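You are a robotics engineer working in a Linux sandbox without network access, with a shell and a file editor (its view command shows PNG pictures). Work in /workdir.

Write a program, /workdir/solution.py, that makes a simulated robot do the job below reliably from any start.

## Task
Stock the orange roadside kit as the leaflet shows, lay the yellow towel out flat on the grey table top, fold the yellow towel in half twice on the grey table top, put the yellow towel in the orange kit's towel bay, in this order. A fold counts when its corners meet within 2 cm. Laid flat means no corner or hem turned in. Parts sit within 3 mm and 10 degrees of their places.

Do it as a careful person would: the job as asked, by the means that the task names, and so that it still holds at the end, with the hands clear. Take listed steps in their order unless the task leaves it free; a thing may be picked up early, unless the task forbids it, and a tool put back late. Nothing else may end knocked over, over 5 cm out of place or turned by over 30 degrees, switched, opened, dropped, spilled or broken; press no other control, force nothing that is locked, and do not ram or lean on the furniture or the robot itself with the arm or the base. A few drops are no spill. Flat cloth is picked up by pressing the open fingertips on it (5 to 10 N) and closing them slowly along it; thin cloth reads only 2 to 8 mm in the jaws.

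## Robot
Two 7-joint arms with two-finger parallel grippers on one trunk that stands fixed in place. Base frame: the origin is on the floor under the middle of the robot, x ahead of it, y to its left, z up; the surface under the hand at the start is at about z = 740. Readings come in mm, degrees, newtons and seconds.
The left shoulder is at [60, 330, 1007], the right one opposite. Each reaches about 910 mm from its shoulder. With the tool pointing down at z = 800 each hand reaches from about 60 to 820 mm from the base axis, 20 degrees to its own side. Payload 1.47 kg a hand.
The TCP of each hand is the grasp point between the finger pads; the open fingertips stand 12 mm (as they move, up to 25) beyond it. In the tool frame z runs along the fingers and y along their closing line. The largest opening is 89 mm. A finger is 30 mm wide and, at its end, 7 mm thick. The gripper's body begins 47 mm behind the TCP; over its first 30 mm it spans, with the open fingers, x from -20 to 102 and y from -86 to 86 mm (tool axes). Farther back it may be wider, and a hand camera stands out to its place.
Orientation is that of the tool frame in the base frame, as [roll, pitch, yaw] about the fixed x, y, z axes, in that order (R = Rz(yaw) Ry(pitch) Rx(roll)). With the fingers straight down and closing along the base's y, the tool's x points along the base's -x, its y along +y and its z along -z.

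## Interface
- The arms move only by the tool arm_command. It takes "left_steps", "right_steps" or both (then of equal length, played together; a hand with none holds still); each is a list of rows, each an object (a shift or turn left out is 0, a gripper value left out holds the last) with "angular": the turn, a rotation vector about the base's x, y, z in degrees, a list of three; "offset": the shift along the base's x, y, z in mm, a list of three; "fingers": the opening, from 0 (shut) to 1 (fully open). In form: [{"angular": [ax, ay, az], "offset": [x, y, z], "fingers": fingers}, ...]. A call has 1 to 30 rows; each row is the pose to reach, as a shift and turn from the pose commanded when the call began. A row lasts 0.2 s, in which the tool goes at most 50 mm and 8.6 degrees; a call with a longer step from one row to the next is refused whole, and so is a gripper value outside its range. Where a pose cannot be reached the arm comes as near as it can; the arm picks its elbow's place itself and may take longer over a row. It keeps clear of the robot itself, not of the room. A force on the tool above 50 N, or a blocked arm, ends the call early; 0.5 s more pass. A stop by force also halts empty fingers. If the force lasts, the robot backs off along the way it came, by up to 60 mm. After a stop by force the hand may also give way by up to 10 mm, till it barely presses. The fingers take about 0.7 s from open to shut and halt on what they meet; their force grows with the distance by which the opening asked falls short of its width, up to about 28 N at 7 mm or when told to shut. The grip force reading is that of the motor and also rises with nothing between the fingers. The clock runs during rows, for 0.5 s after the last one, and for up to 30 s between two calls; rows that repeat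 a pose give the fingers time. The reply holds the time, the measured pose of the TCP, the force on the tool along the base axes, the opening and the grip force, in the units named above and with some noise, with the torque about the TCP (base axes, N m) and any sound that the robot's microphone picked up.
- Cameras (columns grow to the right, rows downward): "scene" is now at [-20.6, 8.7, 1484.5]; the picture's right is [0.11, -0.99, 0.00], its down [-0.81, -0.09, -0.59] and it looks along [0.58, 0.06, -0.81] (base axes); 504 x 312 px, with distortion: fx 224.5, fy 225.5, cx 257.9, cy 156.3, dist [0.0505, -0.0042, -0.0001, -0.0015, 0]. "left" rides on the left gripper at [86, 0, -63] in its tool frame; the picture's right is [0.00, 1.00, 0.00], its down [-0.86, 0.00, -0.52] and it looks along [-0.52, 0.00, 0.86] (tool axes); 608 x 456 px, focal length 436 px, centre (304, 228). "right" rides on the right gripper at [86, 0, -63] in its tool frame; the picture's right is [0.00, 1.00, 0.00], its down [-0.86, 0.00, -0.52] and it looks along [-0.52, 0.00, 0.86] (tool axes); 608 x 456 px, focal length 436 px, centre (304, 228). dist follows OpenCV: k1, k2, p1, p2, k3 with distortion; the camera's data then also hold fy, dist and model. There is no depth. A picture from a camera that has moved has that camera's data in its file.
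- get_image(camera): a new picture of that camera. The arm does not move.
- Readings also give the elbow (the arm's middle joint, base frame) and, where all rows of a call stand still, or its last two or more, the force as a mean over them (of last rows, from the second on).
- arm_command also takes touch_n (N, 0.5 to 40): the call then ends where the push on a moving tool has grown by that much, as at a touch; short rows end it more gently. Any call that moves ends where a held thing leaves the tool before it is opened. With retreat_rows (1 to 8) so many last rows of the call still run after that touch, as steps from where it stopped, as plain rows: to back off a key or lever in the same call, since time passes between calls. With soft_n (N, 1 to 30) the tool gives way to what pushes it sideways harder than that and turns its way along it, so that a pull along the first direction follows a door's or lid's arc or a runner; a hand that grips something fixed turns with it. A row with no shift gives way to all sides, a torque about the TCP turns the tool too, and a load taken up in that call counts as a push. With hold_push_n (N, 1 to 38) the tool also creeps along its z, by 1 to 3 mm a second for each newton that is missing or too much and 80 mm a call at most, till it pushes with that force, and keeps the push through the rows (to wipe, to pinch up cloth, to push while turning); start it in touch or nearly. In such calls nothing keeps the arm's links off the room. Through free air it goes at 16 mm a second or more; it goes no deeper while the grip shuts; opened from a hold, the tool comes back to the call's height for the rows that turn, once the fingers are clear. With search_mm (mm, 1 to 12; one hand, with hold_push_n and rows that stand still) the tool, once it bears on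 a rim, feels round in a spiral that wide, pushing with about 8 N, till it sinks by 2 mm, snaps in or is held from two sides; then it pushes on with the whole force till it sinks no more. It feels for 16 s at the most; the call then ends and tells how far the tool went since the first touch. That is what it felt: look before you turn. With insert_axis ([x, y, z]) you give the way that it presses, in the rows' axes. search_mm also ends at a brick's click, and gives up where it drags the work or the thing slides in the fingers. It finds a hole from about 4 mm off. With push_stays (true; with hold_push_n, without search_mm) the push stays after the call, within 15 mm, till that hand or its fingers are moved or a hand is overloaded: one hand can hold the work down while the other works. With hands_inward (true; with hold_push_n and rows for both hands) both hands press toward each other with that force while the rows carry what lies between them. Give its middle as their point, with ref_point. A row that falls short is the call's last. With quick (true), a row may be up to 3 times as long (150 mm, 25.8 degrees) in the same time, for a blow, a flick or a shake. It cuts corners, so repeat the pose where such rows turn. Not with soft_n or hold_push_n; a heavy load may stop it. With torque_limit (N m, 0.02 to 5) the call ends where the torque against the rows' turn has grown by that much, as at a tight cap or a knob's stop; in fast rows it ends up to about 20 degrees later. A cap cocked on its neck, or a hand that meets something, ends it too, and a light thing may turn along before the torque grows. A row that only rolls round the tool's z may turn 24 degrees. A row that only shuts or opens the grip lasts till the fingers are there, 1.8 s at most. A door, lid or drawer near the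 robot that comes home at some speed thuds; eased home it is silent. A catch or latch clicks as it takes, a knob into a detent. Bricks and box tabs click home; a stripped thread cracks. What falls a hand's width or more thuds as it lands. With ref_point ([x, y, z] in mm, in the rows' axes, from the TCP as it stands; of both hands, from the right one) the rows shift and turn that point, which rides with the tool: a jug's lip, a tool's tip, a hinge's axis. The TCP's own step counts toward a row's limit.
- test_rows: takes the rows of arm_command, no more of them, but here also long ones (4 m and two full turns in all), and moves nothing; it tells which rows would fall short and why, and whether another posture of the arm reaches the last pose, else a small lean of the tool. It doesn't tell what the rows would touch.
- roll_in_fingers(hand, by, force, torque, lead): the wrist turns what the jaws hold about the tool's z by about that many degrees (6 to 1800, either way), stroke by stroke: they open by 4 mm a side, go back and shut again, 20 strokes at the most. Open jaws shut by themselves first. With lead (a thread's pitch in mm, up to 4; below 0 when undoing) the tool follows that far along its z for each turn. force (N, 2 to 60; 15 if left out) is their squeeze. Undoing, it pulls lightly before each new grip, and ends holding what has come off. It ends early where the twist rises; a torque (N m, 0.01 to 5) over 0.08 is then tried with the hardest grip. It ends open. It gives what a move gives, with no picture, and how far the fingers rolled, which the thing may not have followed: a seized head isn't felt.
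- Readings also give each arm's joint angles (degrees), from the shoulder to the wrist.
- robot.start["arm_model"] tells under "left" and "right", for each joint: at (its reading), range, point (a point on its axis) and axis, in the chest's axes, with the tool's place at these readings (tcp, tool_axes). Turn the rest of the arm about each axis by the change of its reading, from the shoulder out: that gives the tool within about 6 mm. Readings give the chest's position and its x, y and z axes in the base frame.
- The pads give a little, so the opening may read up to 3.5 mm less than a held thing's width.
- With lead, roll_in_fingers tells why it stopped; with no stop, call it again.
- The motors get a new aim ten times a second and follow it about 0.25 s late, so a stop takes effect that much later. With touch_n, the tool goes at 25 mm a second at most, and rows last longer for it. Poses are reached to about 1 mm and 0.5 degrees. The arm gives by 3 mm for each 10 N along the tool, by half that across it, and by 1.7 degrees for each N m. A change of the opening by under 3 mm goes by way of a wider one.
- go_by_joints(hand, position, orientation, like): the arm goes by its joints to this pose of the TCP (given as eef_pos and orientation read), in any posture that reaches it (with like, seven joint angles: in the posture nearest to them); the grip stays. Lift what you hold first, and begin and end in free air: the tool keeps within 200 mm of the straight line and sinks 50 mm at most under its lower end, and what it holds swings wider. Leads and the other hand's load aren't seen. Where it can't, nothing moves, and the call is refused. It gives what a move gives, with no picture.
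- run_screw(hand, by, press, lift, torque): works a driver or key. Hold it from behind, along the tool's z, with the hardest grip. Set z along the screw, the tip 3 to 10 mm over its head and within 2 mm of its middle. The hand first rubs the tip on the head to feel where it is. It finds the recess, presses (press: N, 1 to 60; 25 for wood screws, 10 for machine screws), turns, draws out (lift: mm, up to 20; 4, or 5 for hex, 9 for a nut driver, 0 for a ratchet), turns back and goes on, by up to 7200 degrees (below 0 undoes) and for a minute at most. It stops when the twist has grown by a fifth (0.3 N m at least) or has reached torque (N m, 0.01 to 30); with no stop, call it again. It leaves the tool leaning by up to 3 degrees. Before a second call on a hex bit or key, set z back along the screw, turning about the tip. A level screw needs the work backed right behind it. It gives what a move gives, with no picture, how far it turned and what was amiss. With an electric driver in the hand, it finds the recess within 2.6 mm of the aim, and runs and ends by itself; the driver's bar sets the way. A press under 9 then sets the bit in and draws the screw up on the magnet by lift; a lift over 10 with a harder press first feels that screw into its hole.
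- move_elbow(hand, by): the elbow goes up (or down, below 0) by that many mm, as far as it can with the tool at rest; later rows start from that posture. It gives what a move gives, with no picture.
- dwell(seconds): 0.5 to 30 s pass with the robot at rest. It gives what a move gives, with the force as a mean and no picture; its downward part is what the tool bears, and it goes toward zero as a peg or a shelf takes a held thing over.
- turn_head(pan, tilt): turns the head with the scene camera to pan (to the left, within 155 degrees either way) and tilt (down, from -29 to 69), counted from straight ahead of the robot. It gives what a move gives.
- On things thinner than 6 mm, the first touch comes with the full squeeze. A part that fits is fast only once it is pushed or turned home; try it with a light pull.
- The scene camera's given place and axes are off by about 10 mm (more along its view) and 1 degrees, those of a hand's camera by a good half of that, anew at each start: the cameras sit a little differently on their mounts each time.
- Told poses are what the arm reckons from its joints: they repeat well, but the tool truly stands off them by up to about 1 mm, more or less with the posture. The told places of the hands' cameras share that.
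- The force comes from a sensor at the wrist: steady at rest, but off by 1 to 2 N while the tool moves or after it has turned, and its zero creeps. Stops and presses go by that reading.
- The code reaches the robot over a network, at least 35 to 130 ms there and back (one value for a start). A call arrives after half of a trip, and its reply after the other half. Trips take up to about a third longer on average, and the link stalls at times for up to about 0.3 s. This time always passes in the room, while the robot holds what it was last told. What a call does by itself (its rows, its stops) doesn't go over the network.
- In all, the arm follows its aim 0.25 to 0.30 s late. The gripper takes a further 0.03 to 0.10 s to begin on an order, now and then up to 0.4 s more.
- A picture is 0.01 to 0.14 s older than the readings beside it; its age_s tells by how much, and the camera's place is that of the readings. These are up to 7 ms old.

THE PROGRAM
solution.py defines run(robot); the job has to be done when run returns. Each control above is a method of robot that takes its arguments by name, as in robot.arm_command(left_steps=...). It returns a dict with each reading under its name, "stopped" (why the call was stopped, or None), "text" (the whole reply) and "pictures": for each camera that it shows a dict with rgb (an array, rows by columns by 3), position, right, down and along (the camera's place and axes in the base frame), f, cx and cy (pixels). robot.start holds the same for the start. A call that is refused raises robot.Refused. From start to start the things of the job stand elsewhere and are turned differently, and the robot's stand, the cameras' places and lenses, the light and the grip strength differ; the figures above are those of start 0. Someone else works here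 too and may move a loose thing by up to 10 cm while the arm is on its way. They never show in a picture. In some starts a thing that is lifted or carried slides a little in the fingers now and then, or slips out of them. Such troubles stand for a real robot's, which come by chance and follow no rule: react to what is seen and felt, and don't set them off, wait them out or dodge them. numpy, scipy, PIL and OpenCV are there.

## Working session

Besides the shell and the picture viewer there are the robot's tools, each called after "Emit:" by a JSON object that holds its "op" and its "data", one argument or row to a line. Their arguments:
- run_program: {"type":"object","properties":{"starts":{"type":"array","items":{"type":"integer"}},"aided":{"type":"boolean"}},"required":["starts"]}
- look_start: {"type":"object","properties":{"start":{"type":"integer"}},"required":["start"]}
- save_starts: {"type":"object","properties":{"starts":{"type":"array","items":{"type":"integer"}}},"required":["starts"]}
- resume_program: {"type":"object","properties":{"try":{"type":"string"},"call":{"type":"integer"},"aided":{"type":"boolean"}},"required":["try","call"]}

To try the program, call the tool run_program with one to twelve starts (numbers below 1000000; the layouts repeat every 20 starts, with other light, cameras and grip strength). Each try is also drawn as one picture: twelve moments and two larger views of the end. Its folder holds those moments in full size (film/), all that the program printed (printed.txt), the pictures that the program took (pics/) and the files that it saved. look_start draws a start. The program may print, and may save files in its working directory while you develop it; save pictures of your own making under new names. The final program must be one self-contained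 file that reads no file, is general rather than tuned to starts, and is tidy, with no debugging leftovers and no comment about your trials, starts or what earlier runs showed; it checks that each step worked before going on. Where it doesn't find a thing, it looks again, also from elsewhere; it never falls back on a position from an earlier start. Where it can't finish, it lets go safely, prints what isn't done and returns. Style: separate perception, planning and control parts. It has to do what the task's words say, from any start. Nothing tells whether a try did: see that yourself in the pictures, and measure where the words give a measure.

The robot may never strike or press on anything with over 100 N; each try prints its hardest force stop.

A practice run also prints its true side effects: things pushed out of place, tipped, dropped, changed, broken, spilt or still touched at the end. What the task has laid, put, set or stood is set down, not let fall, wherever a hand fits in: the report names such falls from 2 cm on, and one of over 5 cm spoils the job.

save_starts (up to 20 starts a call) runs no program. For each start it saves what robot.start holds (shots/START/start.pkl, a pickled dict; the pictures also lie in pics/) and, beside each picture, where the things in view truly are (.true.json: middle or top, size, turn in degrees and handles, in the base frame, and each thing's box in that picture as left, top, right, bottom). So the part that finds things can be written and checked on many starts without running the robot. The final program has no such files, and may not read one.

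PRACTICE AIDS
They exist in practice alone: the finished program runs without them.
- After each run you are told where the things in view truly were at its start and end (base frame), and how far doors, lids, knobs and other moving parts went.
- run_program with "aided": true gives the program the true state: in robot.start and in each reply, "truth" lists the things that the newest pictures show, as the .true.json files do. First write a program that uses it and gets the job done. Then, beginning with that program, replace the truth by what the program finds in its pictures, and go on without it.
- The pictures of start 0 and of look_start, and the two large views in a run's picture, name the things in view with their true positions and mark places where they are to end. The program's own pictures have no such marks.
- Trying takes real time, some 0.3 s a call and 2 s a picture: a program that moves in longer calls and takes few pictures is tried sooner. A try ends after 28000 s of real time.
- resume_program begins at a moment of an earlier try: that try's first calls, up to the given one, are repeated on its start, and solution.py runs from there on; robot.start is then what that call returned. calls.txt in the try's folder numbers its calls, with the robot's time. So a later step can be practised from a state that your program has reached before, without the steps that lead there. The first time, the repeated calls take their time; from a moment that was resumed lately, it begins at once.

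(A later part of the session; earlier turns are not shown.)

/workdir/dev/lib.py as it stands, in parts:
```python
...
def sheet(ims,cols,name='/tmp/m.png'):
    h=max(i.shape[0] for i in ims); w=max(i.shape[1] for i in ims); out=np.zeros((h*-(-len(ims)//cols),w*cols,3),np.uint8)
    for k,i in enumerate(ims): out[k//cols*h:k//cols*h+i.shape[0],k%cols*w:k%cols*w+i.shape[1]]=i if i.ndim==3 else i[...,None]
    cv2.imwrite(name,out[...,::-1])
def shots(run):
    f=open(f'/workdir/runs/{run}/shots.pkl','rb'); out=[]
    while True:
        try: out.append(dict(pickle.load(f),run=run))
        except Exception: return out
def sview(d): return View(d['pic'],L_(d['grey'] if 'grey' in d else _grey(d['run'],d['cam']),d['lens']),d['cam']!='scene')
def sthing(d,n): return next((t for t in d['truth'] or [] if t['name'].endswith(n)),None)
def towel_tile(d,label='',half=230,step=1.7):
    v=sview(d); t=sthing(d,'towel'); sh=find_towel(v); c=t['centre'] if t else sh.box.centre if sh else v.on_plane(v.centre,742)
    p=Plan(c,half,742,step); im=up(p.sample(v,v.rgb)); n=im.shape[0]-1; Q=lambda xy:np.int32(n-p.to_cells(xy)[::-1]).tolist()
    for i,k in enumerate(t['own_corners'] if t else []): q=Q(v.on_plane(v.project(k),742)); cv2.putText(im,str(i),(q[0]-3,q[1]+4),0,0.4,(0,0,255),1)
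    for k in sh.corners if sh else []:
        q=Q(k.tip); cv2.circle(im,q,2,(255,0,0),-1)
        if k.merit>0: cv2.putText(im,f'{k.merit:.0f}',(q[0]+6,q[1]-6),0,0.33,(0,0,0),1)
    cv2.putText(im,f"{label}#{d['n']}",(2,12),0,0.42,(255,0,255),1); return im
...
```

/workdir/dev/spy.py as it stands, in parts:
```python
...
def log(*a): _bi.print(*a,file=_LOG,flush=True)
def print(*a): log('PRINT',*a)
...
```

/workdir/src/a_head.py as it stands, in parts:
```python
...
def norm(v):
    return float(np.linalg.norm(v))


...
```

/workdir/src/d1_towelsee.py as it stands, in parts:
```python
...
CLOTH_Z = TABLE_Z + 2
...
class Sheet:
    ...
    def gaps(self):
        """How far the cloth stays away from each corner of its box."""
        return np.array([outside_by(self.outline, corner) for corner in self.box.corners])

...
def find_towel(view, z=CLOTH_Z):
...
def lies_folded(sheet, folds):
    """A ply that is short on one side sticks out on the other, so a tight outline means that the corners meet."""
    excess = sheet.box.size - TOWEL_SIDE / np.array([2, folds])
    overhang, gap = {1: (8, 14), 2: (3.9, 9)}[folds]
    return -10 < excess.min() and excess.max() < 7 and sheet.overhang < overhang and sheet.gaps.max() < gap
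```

View /tmp/m.png

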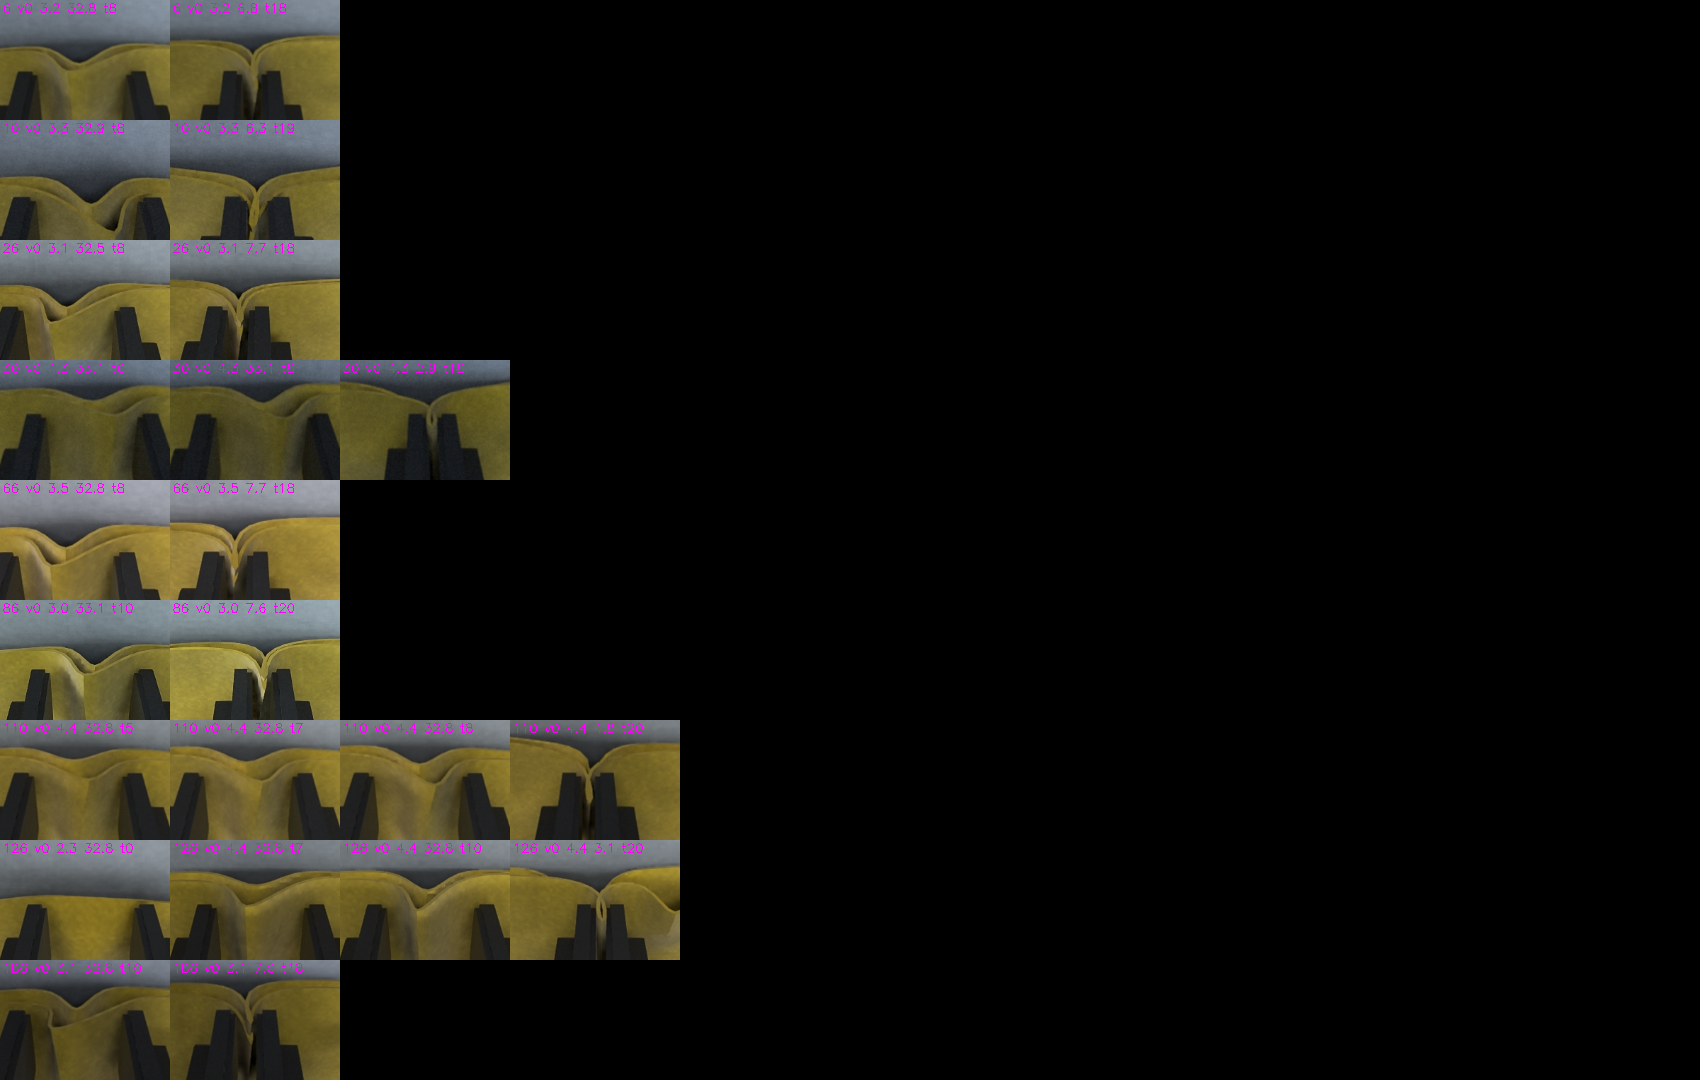

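```bash
cd /workdir
for s in 30 126 110 6; do echo == $s; awk '/> fold:2/{f=1} f' runs/058_start$s/log.txt | grep -v get_image | sed -E 's/ M\[[^]]*\] o\[[^]]*\] j\[[^]]*\]//g' | awk '/ARCH/{g=1} g' | head -12 | cut -c1-150; done; sed -n '/draw_out/,/< draw_out/p' runs/058_start30/log.txt | cut -c1-330 | tail -16; grep -A3 "< look" runs/058_start10/log.txt | grep SHEET | tail -1;  grep SHEET runs/058_start30/log.txt | tail -2
```

```text
== 30
ARCH 5.5
  # 155 arm 262.4 910 l p[535.8,-59.6,776.4] F[-0.2,2.0,1.5] w4.3 r p[411.2,-61.2,773.4] F[0.0,-0.4,0.2] w33.1  
ARCH 7.0
  # 157 arm 263.4 920 r p[412.3,-60.7,767.6] F[-0.9,-0.7,4.1] w33.1  
  # 158 arm 264.7 929 r p[412.8,-59.9,767.1] F[-2.1,-2.1,10.6] w33.7 hold_=10.4  
  # 159 arm 266.0 938 r p[414.1,-59.6,767.6] F[-0.8,-0.7,10.2] w22.0 hold_=10.4  
  # 160 arm 267.0 946 r p[414.2,-59.0,767.4] F[-1.7,-0.3,11.4] w12.8 hold_=10.4  
  # 161 arm 272.7 1007 r p[414.0,-58.2,767.2] F[0.7,1.8,8.4] w3.6  
  # 162 arm 273.8 1019 r p[411.8,-60.8,778.4] F[0.0,-0.7,0.2] w2.9  
PINCH (33, 23, 13) {'left': ([520.3, -60.7], 0, 4.3), 'right': ([395.3, -60.9], 180, 2.9)} BAD
>> unpinch
  # 164 arm 275.4 1038 l p[535.9,-59.7,776.4] F[-0.1,0.5,1.5] w4.3 r p[411.8,-60.7,776.6] F[0.1,-0.3,0.3] w2.9  
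== 126
ARCH 5.5
  # 185 arm 296.0 1012 l p[590.9,38.6,775.9] F[1.3,1.4,0.6] w4.4 r p[466.5,42.8,773.8] F[-0.2,0.8,-0.6] w32.8  
ARCH 9.0
  # 187 arm 296.9 1019 r p[467.2,43.2,768.3] F[-0.7,0.1,2.6] w33.3  
  # 188 arm 298.0 1025 r p[468.1,43.9,767.2] F[-1.3,-1.2,9.6] w33.5 hold_=9.8  
  # 189 arm 298.9 1030 r p[468.3,44.4,768.1] F[-0.1,-0.5,9.2] w22.1 hold_=9.8  
  # 190 arm 299.7 1034 r p[468.4,44.8,768.1] F[-0.7,1.3,8.9] w13.3 hold_=9.8  
  # 191 arm 305.3 1061 r p[468.7,45.2,768.4] F[0.0,1.1,9.3] w6.8  
  # 192 arm 306.3 1067 r p[466.0,42.8,778.5] F[-0.5,0.8,-0.7] w3.1  
PINCH (33, 23, 13) {'left': ([575.2, 38.9], -2, 4.4), 'right': ([450.3, 43.3], 178, 3.1)} BAD
>> unpinch
  # 194 arm 307.7 1076 l p[590.6,37.6,776.1] F[1.3,1.6,0.3] w4.4 r p[466.3,42.9,776.0] F[-0.2,0.5,-0.1] w3.1  
== 110
ARCH 5.0
  # 154 arm 254.3 863 l p[536.3,-60.3,775.3] F[-0.4,-0.1,0.2] w4.4 r p[411.6,-60.9,773.0] F[-2.1,0.6,1.4] w32.8  
ARCH 6.0
  # 156 arm 255.2 871 l p[541.4,-60.3,775.8] F[-0.6,0.3,0.2] w4.4 r p[417.1,-60.7,773.1] F[-2.0,0.7,1.6] w32.8  
ARCH 7.0
  # 158 arm 256.2 879 r p[416.7,-61.1,767.5] F[-1.5,0.0,5.3] w33.2  
  # 159 arm 257.4 888 r p[417.2,-60.6,767.0] F[-3.3,-0.9,12.5] w33.5 hold_=11.7  
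  # 160 arm 258.5 894 r p[417.6,-60.5,767.1] F[-3.3,-1.0,11.1] w33.5 hold_=11.7  
  # 161 arm 259.5 901 r p[417.7,-60.2,767.1] F[-3.7,-1.5,13.2] w33.5 hold_=11.7  
  # 162 arm 260.5 910 r p[417.7,-60.1,767.2] F[-2.6,0.0,10.3] w33.2 hold_=11.7  
  # 163 arm 261.9 920 r p[418.6,-59.3,767.6] F[-2.1,-0.2,12.0] w22.4 hold_=11.7  
  # 164 arm 262.8 925 r p[418.6,-58.8,767.6] F[-2.5,0.5,11.8] w13.2 hold_=11.7  
== 6
ARCH 7.5
  # 149 arm 242.4 831 r p[458.1,41.2,767.5] F[-0.9,-1.9,4.5] w33.2  
  # 150 arm 243.6 838 r p[458.3,41.6,767.2] F[-2.9,-3.3,9.9] w33.6 hold_=9.3  
  # 151 arm 244.9 846 r p[459.3,42.4,767.4] F[-1.5,-2.1,9.3] w21.6 hold_=9.3  
  # 152 arm 245.9 852 r p[459.2,42.5,767.4] F[-1.4,-1.9,8.9] w12.8 hold_=9.3  
  # 153 arm 246.9 858 r p[459.5,41.8,767.4] F[-1.5,-2.5,9.0] w6.8  
  # 154 arm 247.9 867 r p[456.4,40.1,778.1] F[-1.1,-1.5,-0.8] w6.8  
PINCH (33, 23, 13) {'left': ([571.3, 40.4], 0, 3.2), 'right': ([446.3, 39.4], 180, 6.8)} 
  # 156 arm 252.4 920 l p[499.9,-158.0,919.3] F[0.5,0.1,-0.5] w3.2 r p[376.0,-156.6,920.5] F[-1.2,-1.3,-1.0] w6.8  
  # 157 arm 256.4 973 l p[500.5,81.9,771.6] F[-0.1,-0.4,0.2] w3.2 r p[376.2,83.5,772.6] F[-1.4,-1.9,-0.8] w6.4  
  # 158 arm 257.4 979 l p[500.7,82.1,771.6] F[-0.1,-0.5,0.1] w22.4 r p[376.1,83.2,771.9] F[-1.5,-1.5,-1.2] w21.6  
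  # 159 arm 260.6 987 l p[525.6,83.6,888.7] F[0.5,0.0,-0.2] w22.4 r p[351.3,83.4,890.6] F[-1.1,-1.5,-0.7] w21.6  
  # 48 arm 65.3 146 r p[566.4,-75.6,766.3] F[-0.4,-0.7,10.2] w12.4 M[-0.15,0.08,0.01] o[180.0,0.1,-71.1] j[30,34,-3,104,3,41,95] hold_=9.8  
  # 49 arm 71.0 166 r p[566.6,-75.4,765.9] F[1.2,1.2,8.0] w2.9 M[-0.13,0.06,0.0] o[-179.9,0.1,-71.0] j[29,34,-3,105,3,40,95]  
  # 50 arm 72.0 170 r p[562.4,-77.0,776.5] F[0.1,0.2,0.0] w2.9 M[-0.1,0.04,0.02] o[179.5,0.1,-71.1] j[30,32,-3,105,3,42,95]  
PINCH (52, 39, 26, 13) {'right': ([563.2, -77.1], -71, 2.9)} 
  # 51 arm 74.0 179 r p[553.4,-202.6,795.3] F[0.2,0.6,-0.1] w2.9 M[-0.15,0.05,0.02] o[179.9,-0.1,-95.0] j[25,22,-11,118,6,39,104]  
>>> unpinch
  # 52 arm 75.7 185 r p[554.7,-202.2,779.7] F[-0.1,0.2,5.3] w2.9 M[-0.07,0.03,0.02] o[-179.8,-0.1,-94.9] j[25,24,-11,119,7,37,104]  
  # 53 arm 76.5 189 r p[553.5,-203.4,769.3] F[-0.2,0.2,1.3] w2.9 M[-0.13,0.04,0.01] o[180.0,0.0,-94.9] j[24,25,-10,119,7,35,103]  
  # 54 arm 77.6 194 r p[553.1,-203.1,769.4] F[0.1,0.0,0.4] w10.1 M[-0.07,0.05,0.01] o[180.0,0.0,-94.9] j[24,25,-10,119,7,35,103]  
  # 55 arm 78.7 198 r p[555.5,-202.3,766.6] F[-3.2,-1.2,13.3] w10.1 M[-0.01,0.2,0.05] o[-179.8,0.3,-94.9] j[24,26,-10,119,8,35,103] hold_=13.3  
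  # 56 arm 80.0 204 r p[557.1,-202.4,766.0] F[1.1,-0.6,9.9] w28.8 M[-0.11,-0.09,0.0] o[-179.5,0.4,-95.1] j[24,26,-10,119,8,34,103] hold_=13.3  
  # 57 arm 80.9 208 r p[555.9,-201.8,763.8] F[0.0,1.4,8.4] w46.8 M[-0.06,0.0,0.02] o[-179.6,0.5,-95.1] j[24,26,-10,119,8,34,103] hold_=13.3  
  # 58 arm 82.0 212 r p[555.7,-201.6,760.9] F[-0.6,0.2,10.5] w59.6 M[-0.03,0.06,0.01] o[-179.6,0.2,-95.1] j[24,26,-10,119,8,34,103] hold_=13.3  
  # 59 arm 83.2 217 r p[555.1,-201.8,786.5] F[0.6,0.3,2.4] w57.6 M[-0.11,0.03,0.03] o[-179.5,0.1,-95.2] j[25,23,-11,119,7,37,104] STOP stopped in row 3 (right hand): the held thing left the tool; the commanded pose is now the measured one 
<<< unpinch @ 59 
<< draw_out:right @ 59 
<< look:left:0:31:430 @ 172 SHEET c[387.6 -31.2] yaw 3.0 size[149.1 151.6] share 0.259 over 3.9 gaps[0.7 2.6 5.8 4. ] whole True
<< look:left:0:31:430 @ 138 SHEET c[448.2 -60.8] yaw 0.1 size[145.7 299.9] share 0.502 over 3.1 gaps[ 1.9  2.1 14.   5.1] whole True
<< look:left:0:31 @ 176 SHEET c[462.8 -62.6] yaw 2.9 size[146.7 292.1] share 0.493 over 3.7 gaps[ 1.7  2.1 16.   5.5] whole True
```

```bash
cd /workdir && cat > /tmp/z.py <<'E'
exec(open('/workdir/dev/lib.py').read())
ims=[]
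for s in (30,126,110,6):
    D=[d for d in shots(f'058_start{s}') if d['stack']==['fold:2']]
    for d in D[-2:]:
        ims.append(cv2.resize(d['pic']['rgb'][190:400,155:455].copy(),(420,294),interpolation=cv2.INTER_CUBIC))
sheet(ims,4)
E
python3 /tmp/z.py
```

```text
(no output)
```

View /tmp/m.png

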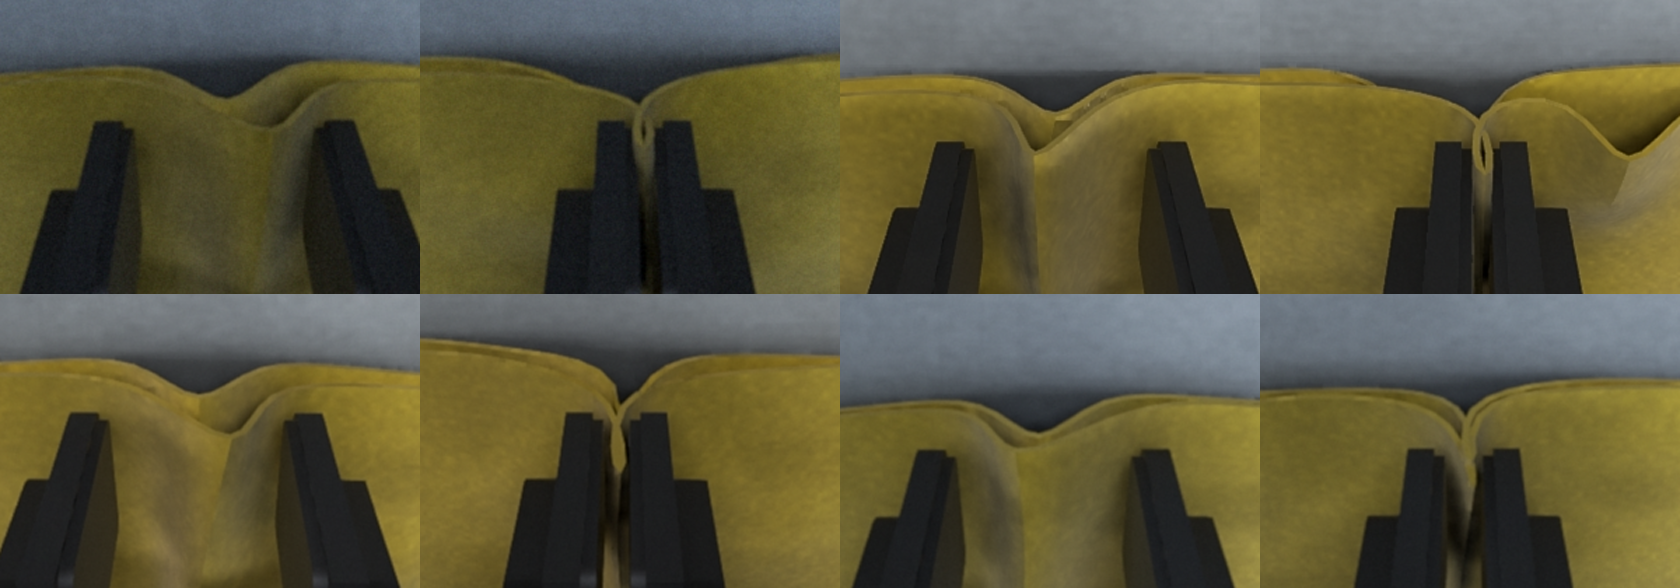

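```bash
cd /workdir && cat > dev/ff.py <<'E'
"ff.py: outline features after fold 2 / stow against true error"
exec(open('/workdir/dev/lib.py').read())
rows=[]
for run in sorted(glob.glob('/workdir/runs/0[3-9]*_start*')):
    n=int(run.split('/')[-1][:3])
    if n<int(sys.argv[1]) or not os.path.exists(run+'/shots.pkl'): continue
    if 'fold:2' not in open(run+'/log.txt').read(): continue
    for d in shots(run.split('/')[-1]):
        if len(d['stack'])>=2 and d['stack'][-2] in('fold:2','stow') and d['stack'][-1].startswith('look') and d['stack'][-1][-3:] in('430','380'):
            t=sthing(d,'towel')
            if not t: continue
            T=np.array(t['own_corners']); e=max(np.linalg.norm(a-b) for a in T for b in T)
            s=find_towel(sview(d),CLOTH_Z+(6 if d['stack'][-2]=='stow' else 0))
            if e<60: rows.append((e,run.split('/')[-1].replace('start',''),d['stack'][-2][:4],*(s.box.size-147),s.overhang,s.gaps.max(),s.share,*(np.sort(cv2.minAreaRect(np.float32(s.outline))[1])-147),lies_folded(s,2)))
for r in sorted(rows): print('%4.0f %8s %s ex %5.1f %5.1f ov %4.1f gap %4.1f sh %.3f rect %4.1f %4.1f %d'%r)
E
python3 dev/ff.py 45
```

```text
Traceback (most recent call last):
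  File "/workdir/dev/ff.py", line 6, in <module>
    if n<int(sys.argv[1]) or not os.path.exists(run+'/shots.pkl'): continue
                                 ^^
NameError: name 'os' is not defined. Did you forget to import 'os'?
```

```bash
cd /workdir && sed -i 's/^rows=\[\]/import os\nrows=[]/' dev/ff.py && python3 dev/ff.py 39
```

```text
   5    049_6 stow ex   1.2   3.1 ov  1.8 gap  2.6 sh 0.257 rect  2.9  5.4 1
   5   049_66 stow ex   1.6   4.8 ov  1.9 gap  5.2 sh 0.260 rect  2.8  7.9 1
   7   054_50 stow ex   1.3   4.5 ov  1.1 gap  2.6 sh 0.259 rect  3.1  5.7 1
   9  039_147 stow ex   2.0   4.5 ov  2.4 gap  2.6 sh 0.261 rect  6.1  6.3 1
   9   058_66 fold ex   0.2   3.8 ov  2.4 gap  4.6 sh 0.257 rect  1.9  7.1 1
  10  039_147 fold ex   0.1   4.1 ov  2.0 gap  3.7 sh 0.257 rect  3.2  5.2 1
  10   055_35 fold ex   0.4   5.2 ov  1.4 gap  4.3 sh 0.259 rect  2.5  6.9 1
  10   045_75 fold ex  -0.5  -1.3 ov  4.1 gap 13.0 sh 0.243 rect  1.5  2.5 0
  10    049_6 fold ex   0.2   3.3 ov  1.5 gap  3.5 sh 0.256 rect  3.3  4.3 1
  10   056_26 fold ex   0.4   3.9 ov  1.6 gap  3.2 sh 0.258 rect  3.1  5.4 1
  10  058_110 fold ex   1.5   2.7 ov  1.4 gap  3.2 sh 0.255 rect  3.1  4.8 1
  10   054_50 fold ex  -0.2   4.4 ov  2.2 gap  4.0 sh 0.256 rect  2.4  5.6 1
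  10   055_70 fold ex   1.2   3.8 ov  1.7 gap  3.0 sh 0.258 rect  3.5  6.1 1
  10    056_6 fold ex   0.1   3.1 ov  2.0 gap  4.1 sh 0.255 rect  3.5  4.4 1
  11    054_6 fold ex   0.7   3.7 ov  1.6 gap  4.1 sh 0.258 rect  2.4  6.7 1
  11   049_66 fold ex  -0.1   3.5 ov  1.6 gap  3.1 sh 0.255 rect  2.3  5.8 1
  11   055_26 fold ex   0.2   3.2 ov  1.7 gap  4.4 sh 0.256 rect  2.3  5.3 1
  11   057_10 fold ex  -0.2   4.0 ov  2.0 gap  3.5 sh 0.256 rect  2.5  6.5 1
  11    057_6 fold ex   0.1   1.7 ov  3.0 gap  3.3 sh 0.254 rect  3.6  4.1 1
  11   056_66 fold ex   0.6   3.3 ov  1.7 gap  4.7 sh 0.256 rect  2.6  6.0 1
  12    058_6 fold ex  -0.3   2.4 ov  2.9 gap  3.4 sh 0.254 rect  1.9  6.0 1
  12   058_26 fold ex   0.0   2.4 ov  1.3 gap  3.4 sh 0.254 rect  2.3  4.0 1
  13  058_186 fold ex  -0.0   2.4 ov  2.7 gap  2.9 sh 0.255 rect  3.4  5.3 1
  14   058_86 fold ex   1.3   4.3 ov  2.8 gap  3.3 sh 0.260 rect  2.7  7.9 1
  14   055_75 fold ex  -0.4   3.6 ov  2.1 gap  3.3 sh 0.256 rect  3.3  5.5 1
  15  057_186 fold ex   1.4   2.2 ov  2.6 gap  4.4 sh 0.254 rect  3.4  6.2 1
  16   058_10 fold ex   2.1   4.6 ov  3.9 gap  5.8 sh 0.259 rect  7.0  8.3 0
  16   045_70 fold ex   2.8 -10.1 ov  5.5 gap  8.3 sh 0.239 rect -2.0  5.6 0
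  16   057_46 fold ex  -0.1   6.3 ov  1.6 gap  4.9 sh 0.260 rect  2.2  9.2 1
  17  056_126 fold ex  -3.1   2.7 ov  3.2 gap 13.1 sh 0.249 rect  2.6  4.2 0
  21   045_70 stow ex   2.8  -2.6 ov  5.0 gap 12.5 sh 0.246 rect  5.6  6.4 0
  22   045_30 fold ex   1.9  10.0 ov  4.0 gap 10.3 sh 0.266 rect  3.9 15.2 0
  23   047_30 fold ex   0.9   2.4 ov  4.2 gap  6.4 sh 0.255 rect  4.0  9.2 0
  24   054_26 stow ex   6.0   4.1 ov  2.4 gap  9.6 sh 0.262 rect  5.8 10.6 0
  24   049_46 fold ex   3.3   3.9 ov  2.5 gap 17.4 sh 0.257 rect  6.4  7.3 0
  25   049_26 fold ex   4.2   3.5 ov  4.8 gap 19.3 sh 0.257 rect  7.4 13.6 0
  32   054_10 fold ex   8.3   7.5 ov  7.3 gap 11.9 sh 0.271 rect 12.2 20.2 0
  34   054_26 fold ex  -0.2   4.5 ov  2.0 gap  5.0 sh 0.256 rect  2.2  7.0 1
  35   050_30 fold ex  -1.2   5.9 ov  6.1 gap  8.5 sh 0.258 rect  2.3 14.6 0
  37   053_30 fold ex   1.0  12.1 ov  3.6 gap 14.0 sh 0.266 rect  2.4 17.5 0
  38   055_10 fold ex  10.7  12.0 ov  8.9 gap 16.9 sh 0.277 rect 16.6 23.4 0
  38   054_66 fold ex   4.9   5.7 ov  7.9 gap  8.6 sh 0.268 rect  7.8 17.4 0
  38   057_86 fold ex   0.0  15.0 ov  5.6 gap 12.0 sh 0.271 rect  2.8 22.8 0
  40  057_126 fold ex   4.9   5.7 ov  7.2 gap  8.2 sh 0.266 rect  7.8 16.1 0
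  46   051_30 fold ex   3.2   8.4 ov  8.4 gap 18.8 sh 0.263 rect 11.0 17.6 0
  52   045_10 fold ex   1.6  19.2 ov  9.2 gap 19.8 sh 0.273 rect  4.9 34.3 0
  60   043_30 fold ex   4.7  18.1 ov  9.1 gap 22.9 sh 0.282 rect 15.9 30.4 0
```

```bash
cd /workdir && cat src/h_stock.py src/f0_bench.py
```

```text
# =============================================================================
# Control: looking round
# =============================================================================

class Surveyor:
    """Finds out what stands where; each survey looks from slightly different places."""

    def __init__(self, rig):
        self.rig = rig
        self.calibrated = set()
        self.shifts = itertools.cycle(np.array([(0, 0), (-20, 30), (15, -30), (-30, -15)]))

    def overview(self):
        """The rough places of the tray on the left, the board on the right and the leaflet behind them."""
        for hand in HANDS:
            self.rig.park(hand, by_joints=not self.calibrated)
        sought = {"tray": (TRAY_RIM, Box(np.array([500.0, 350.0]), 0, TRAY_SIZE)),
                  "board": (BOARD, Box(np.array([480.0, -260.0]), 0, BOARD_SIZE)),
                  "leaflet": (LEAFLET, Box(np.array([720.0, 50.0]), 0))}
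        found = dict.fromkeys(sought)
        for pan, tilt in ((0, 50), (20, 58), (-20, 42)):
            self.rig.turn_head(pan, tilt)
            view = self.rig.picture("scene")
            for name, (pattern, region) in sought.items():
                found[name] = found[name] or find_pattern(pattern, [view], region, 330, 36)
            if all(found.values()):
                return Bench(**found)
        raise Trouble("not in sight: the " + " and the ".join(name for name in found if not found[name]))

    def views(self, targets, stands):
        """Both hands' pictures of their targets, from stands given as (offset, yaw, tilt, distance)."""
        views = {hand: [] for hand in HANDS}
        for offset, yaw, tilt, distance in stands:
            self.rig.travel({hand: viewing(at_height(target + offset, BOARD_Z), yaw * SIDE[hand], tilt, distance)
                             for hand, target in zip(HANDS, targets)}, FULL_OPENING, rest=2)
            for hand in HANDS:
                views[hand].append(self.rig.picture(hand))
        return views

    def survey(self):
        """The bench with all parts that are in view, and the holes that are still empty."""
        rough, shift = self.overview(), next(self.shifts)
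        targets = rough.tray.apply(FOAM_MIDDLE), rough.board.centre
        close = self.views(targets, (((-50, 0), 0, 20, 365), (shift / 2, -60, 0, 265), (0, 0, 0, 245), (0, 70, 20, 285)))
        for hand, target, z in zip(HANDS, targets, (FOAM_Z, BOARD_Z)):
            if hand not in self.calibrated and not calibrate(self.rig.lens[hand], close[hand], target, z):
                raise Trouble(f"the {hand} camera could not be calibrated")
            self.calibrated.add(hand)
        wide = self.views((rough.middle + shift + [0, 170], rough.middle + shift - [0, 290]),
                          [((-30, y), 0, 31, 470) for y in (150, 0, -150)] + [((190, y), 0, 45, 480) for y in (-150, 0, 150)])
        bench, empty = read_bench(rough, close, wide)
        if not bench:
            raise Trouble("the tray or the board is no longer where it was seen")
        return bench, empty


# =============================================================================
# Control: the parts
# =============================================================================

class Stocker:
    """Brings loose parts into their holes; the right hand passes on what the left one cannot take well."""

    def __init__(self, rig, bench):
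        self.rig, self.bench = rig, bench

    def go(self, hand, pose, opening):
        rig, roll = self.rig, wrist_roll(hand, pose.p, tool_yaw(pose.R))
        for again in (False, True):
            if again or rig.is_twisted(hand):
                rig.park(hand, roll, by_joints=True)
            boxes = np.vstack([hand_boxes(FULL_OPENING), hand_boxes(opening)])
            path = route(self.bench, hand, rig.aim[hand], pose, boxes, self.bench.obstacles())
            if not rig.glide({hand: path[1:-1:2] + path[-1:]}, speed=70, spin=13, opening=opening, rest=1):
                return
        raise Trouble(f"the {hand} hand cannot get where it has to")

    def look(self, hand, pose):
        self.go(hand, pose, FULL_OPENING)
        return self.rig.picture(hand)

    def inspect(self, hand, part):
        """The part as the hand's camera sees it from close by; it is followed if it has been shifted."""
        rig, bench = self.rig, self.bench
        poses = looking_poses(hand, part, bench)
        views = [self.look(hand, pose) for pose in (poses if rig.roll(hand) < 0 else poses[::-1])]
        fit = fit_part(part.name, views, part.centre, bench.floor, 15)
        if not fit or fit.score < 0.8 * part.kind.least:
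            raise Trouble(f"the {part.name} is no longer where it was seen")
        standing = bench.floor(fit.centre) + fit.kind.height / 2
        if fit.tilt < 1 and abs(fit.centre[2] - standing) < 4:
            fit = replace(fit, centre=at_height(fit.centre, standing))
        return self.note(part, replace(fit, spin=find_spin(fit, views) if fit.kind.mark else None))

    def note(self, before, after):
        self.bench.parts[self.bench.parts.index(before)] = after
        return after

    def is_holding(self, move):
        return abs(self.rig.width(move.hand) - move.part.kind.width) < 5

    def feel_down(self, hand, pose, beyond, force=3.0):
        """Sink slowly to a pose or at most `beyond` it, until something bears; gives the height left above it."""
        self.rig.tare([hand])
        self.rig.glide({hand: pose.shifted(-beyond * UP)}, speed=2.2, touch_n=force)
        return self.rig.pose(hand).p[2] - pose.p[2]

    def pick(self, move):
        rig, hand, part = self.rig, move.hand, move.part
        self.go(hand, move.pick.shifted(UP * (part.kind.height - part.kind.grip_height + 45)), move.opening)
        rig.move({hand: move.pick.shifted(UP * (part.kind.height - part.kind.grip_height + 12))}, speed=25)
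        if not is_there(part, [rig.picture(hand)], 5.0):
            raise Trouble(f"the {part.name} is no longer where it was seen")
        if rig.glide({hand: move.pick}, speed=5, touch_n=5.0) and not rig.is_at(hand, move.pick, 3):
            raise Trouble(f"the fingers met something beside the {part.name}")
        rig.fingers([hand], [part.kind.width + 6, 0])
        if not self.is_holding(move):
            raise Trouble(f"the {part.name} is not in the fingers")

    def carry(self, move, goal):
        rig, hand = self.rig, move.hand
        path = route(self.bench, hand, rig.aim[hand], goal, move.boxes, self.bench.obstacles(but=move.part))
        rig.glide({hand: path + [goal]}, speed=24, spin=8.3, rest=2)
        if not self.is_holding(move):
            raise Trouble(f"the {move.part.name} has slipped out of the fingers")
        if not rig.is_at(hand, goal):
            raise Trouble(f"the {move.part.name} could not be carried to its place")

    def set_down(self, move, pose):
        self.carry(move, pose.shifted(UP * 10))
        self.feel_down(move.hand, pose, 12, 2.5)

    def insert(self, move):
        """Lower a part into its hole; where it bears on the rim, the torque tells which way to shift it."""
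        rig, hand, place, kind = self.rig, move.hand, move.place, move.part.kind
        depth = FOAM_Z - move.part.moved(move.pick, place).frame.p[2]
        seated = 1.8 if kind.rings[0, 1] < kind.radius - 3 else depth - 2.5
        self.carry(move, place.shifted(UP * (depth + 16)))
        for step in (1.3, 1.2, 1.0, 1.4, 0.8, 1.4, 1.0, 1.4):
            rig.move({hand: place.shifted(UP * (depth + 4))}, speed=10, rest=3)
            if self.feel_down(hand, place, 3) < seated:
                return
            rig.play({hand: [rig.aim[hand]] * 6}, hold_push_n=rig.push_reading([hand], 6))
            height = rig.pose(hand).p[2] - place.p[2]
            if height < seated or not self.is_holding(move):
                return
            seated, away = max(seated, height - 2.5), -unit(rig.bearing_point(hand, FOAM_Z))
            rig.move({hand: place.shifted(UP * (height + 5))}, speed=10)
            place = place.shifted(away * step)
        raise Trouble(f"the {move.part.name} does not go into its hole")

    def let_go(self, move):
        rig, hand, width = self.rig, move.hand, move.part.kind.width
        rig.fingers([hand], [width + 4, move.opening])
        clear = max(HOVER_Z, rig.aim[hand].p[2] + 45)
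        rig.glide({hand: [rig.aim[hand].shifted(UP * 12), leaned(hand, rig.aim[hand].raised(clear), 5)]}, speed=20)

    def make(self, move):
        """Carry out a move; a part that does not get to its place is put back where it was."""
        try:
            self.pick(move)
            if move.final:
                self.insert(move)
            else:
                self.set_down(move, move.place)
        except Trouble:
            if self.is_holding(move):
                try:
                    self.set_down(move, move.pick)
                except Trouble:
                    self.feel_down(move.hand, self.rig.aim[move.hand], 250 * self.is_holding(move))
            raise
        finally:
            self.let_go(move)

    def fill(self, hole, part):
        """Bring a part into a hole by as many moves as it takes; tells if there was a way."""
        seen_by = None
        for _ in range(12):
            move = MovePlanner(hole, part, self.bench).best_move()
            if seen_by and not move:
                break
            hand = move.hand if move else HANDS[int(part.centre[1] < 0)]
            self.rig.park(OTHER[hand])
            if not seen_by or (move.final and seen_by != hand):
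                part, seen_by = self.inspect(hand, part), hand
                continue
            self.make(move)
            if move.final:
                self.note(part, seated_part(hole, self.bench.tray))
                if seating(hole, self.bench.tray, [self.look(hand, self.rig.aim[hand])]) is None:
                    raise Trouble(f"the {part.name} does not sit in its hole")
                return True
            left = part.moved(move.pick, move.place)
            part, seen_by = self.note(part, replace(left, axis=UP) if left.tilt < 45 else left), None
        return False

    def stock(self, holes):
        """Fill holes in the order of the leaflet's steps, standing parts first; gives the holes that stay empty."""
        while holes:
            pairs = [(hole, part) for hole in holes for part in self.bench.parts
                     if hole.step == holes[0].step and part.name == hole.name and not part.sunk]
            pairs.sort(key=lambda pair: pair[1].tilt > 45)
            pair = next((pair for pair in pairs if MovePlanner(*pair, self.bench).best_move()), pairs and pairs[0])
            if not pair or not self.fill(*pair):
                break
            holes = [hole for hole in holes if hole != pair[0]]
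        return holes


# =============================================================================
# Planning: room for the hands
# =============================================================================

TRUNK_FRONT = 128.0


def hand_boxes(opening):
    """The hand as boxes in the tool frame, each by its lowest and its highest corner."""
    tip, half = tip_length(opening), opening / 2
    finger = [((-15, half, tip - 18), (15, half + 7, tip)), ((-15, half, tip - 42), (15, half + 15, tip - 18)),
              ((-18, half, -47), (18, half + 28, tip - 42))]
    mirrored = [((x0, -y1, z0), (x1, -y0, z1)) for (x0, y0, z0), (x1, y1, z1) in finger]
    links = 57 + opening / 3
    body = [((-20, -links, -92), (20, links, tip - 62)), ((-66, -57, -170), (55, 57, -77)),
            ((55, -22, -77), (102, 22, -47)), ((55, -22, -108), (120, 22, -60)), ((-55, -55, -310), (55, 55, -170))]
    return np.array(finger + mirrored + body, float)


def corners_of(boxes):
    return np.vstack([boxes[:, ends, [0, 1, 2]] for ends in itertools.product((0, 1), repeat=3)])


def within_reach(hand, pose, roll=152.0):
    arm = posture(hand, pose)
    return (arm.slack > 10 and arm.span > 118 and 15 < arm.bend < 150 and abs(arm.roll) < roll
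            and pose.apply(corners_of(hand_boxes(FULL_OPENING)))[:, 0].min() > TRUNK_FRONT
            and SIDE[hand] * pose.p[1] > -270)


def way_between(hand, start, goal):
    """Poses along a straight move, with the wrist rolling the way round that it will take."""
    rolls = [wrist_roll(hand, pose.p, tool_yaw(pose.R)) + azimuth(hand, pose.p) for pose in (start, goal)]
    yaw = rolls[1] - rolls[0]
    lean = rotvec_of(turn(-UP * yaw) @ goal.R @ start.R.T)
    count = int(max(norm(goal.p - start.p) / 20, abs(yaw) / 12, 1))
    return [Pose(start.p + (goal.p - start.p) * t, turn(UP * yaw * t) @ turn(lean * t) @ start.R)
            for t in np.linspace(0, 1, count + 1)]


def headroom(pose, boxes, bench):
    """How high boxes that ride with the tool are above the floor."""
    corners = pose.apply(corners_of(boxes))
    return float((corners[:, 2] - bench.floor(corners)).min())


def clearance(pose, boxes, obstacles):
    """How far boxes that ride with the tool are from the nearest obstacle."""
    points = pose.local(obstacles)
    points = points[((points > boxes[:, 0].min(axis=0) - 30) & (points < boxes[:, 1].max(axis=0) + 30)).all(axis=1), None]
    gaps = np.maximum(np.maximum(boxes[:, 0] - points, points - boxes[:, 1]), 0)
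    return math.sqrt((gaps ** 2).sum(axis=2).min(initial=900))


def route(bench, hand, start, goal, boxes, obstacles):
    """Poses from above one pose to above another, as low as the things on the way allow."""
    poses = way_between(hand, start, goal)
    heights = np.array([next((z for z in pose.p[2] + np.arange(0, 320, 8) if headroom(pose.raised(z), boxes, bench) > 14
                              and clearance(pose.raised(z), boxes, obstacles) > 14), pose.p[2] + 320) for pose in poses])
    steps = np.abs(np.subtract.outer(*[np.arange(len(poses))] * 2))
    heights = (heights - 14 * np.maximum(steps - 1, 0)).max(axis=1)
    return [leaned(hand, pose.raised(z), 5) for pose, z in zip(poses, heights)]
```

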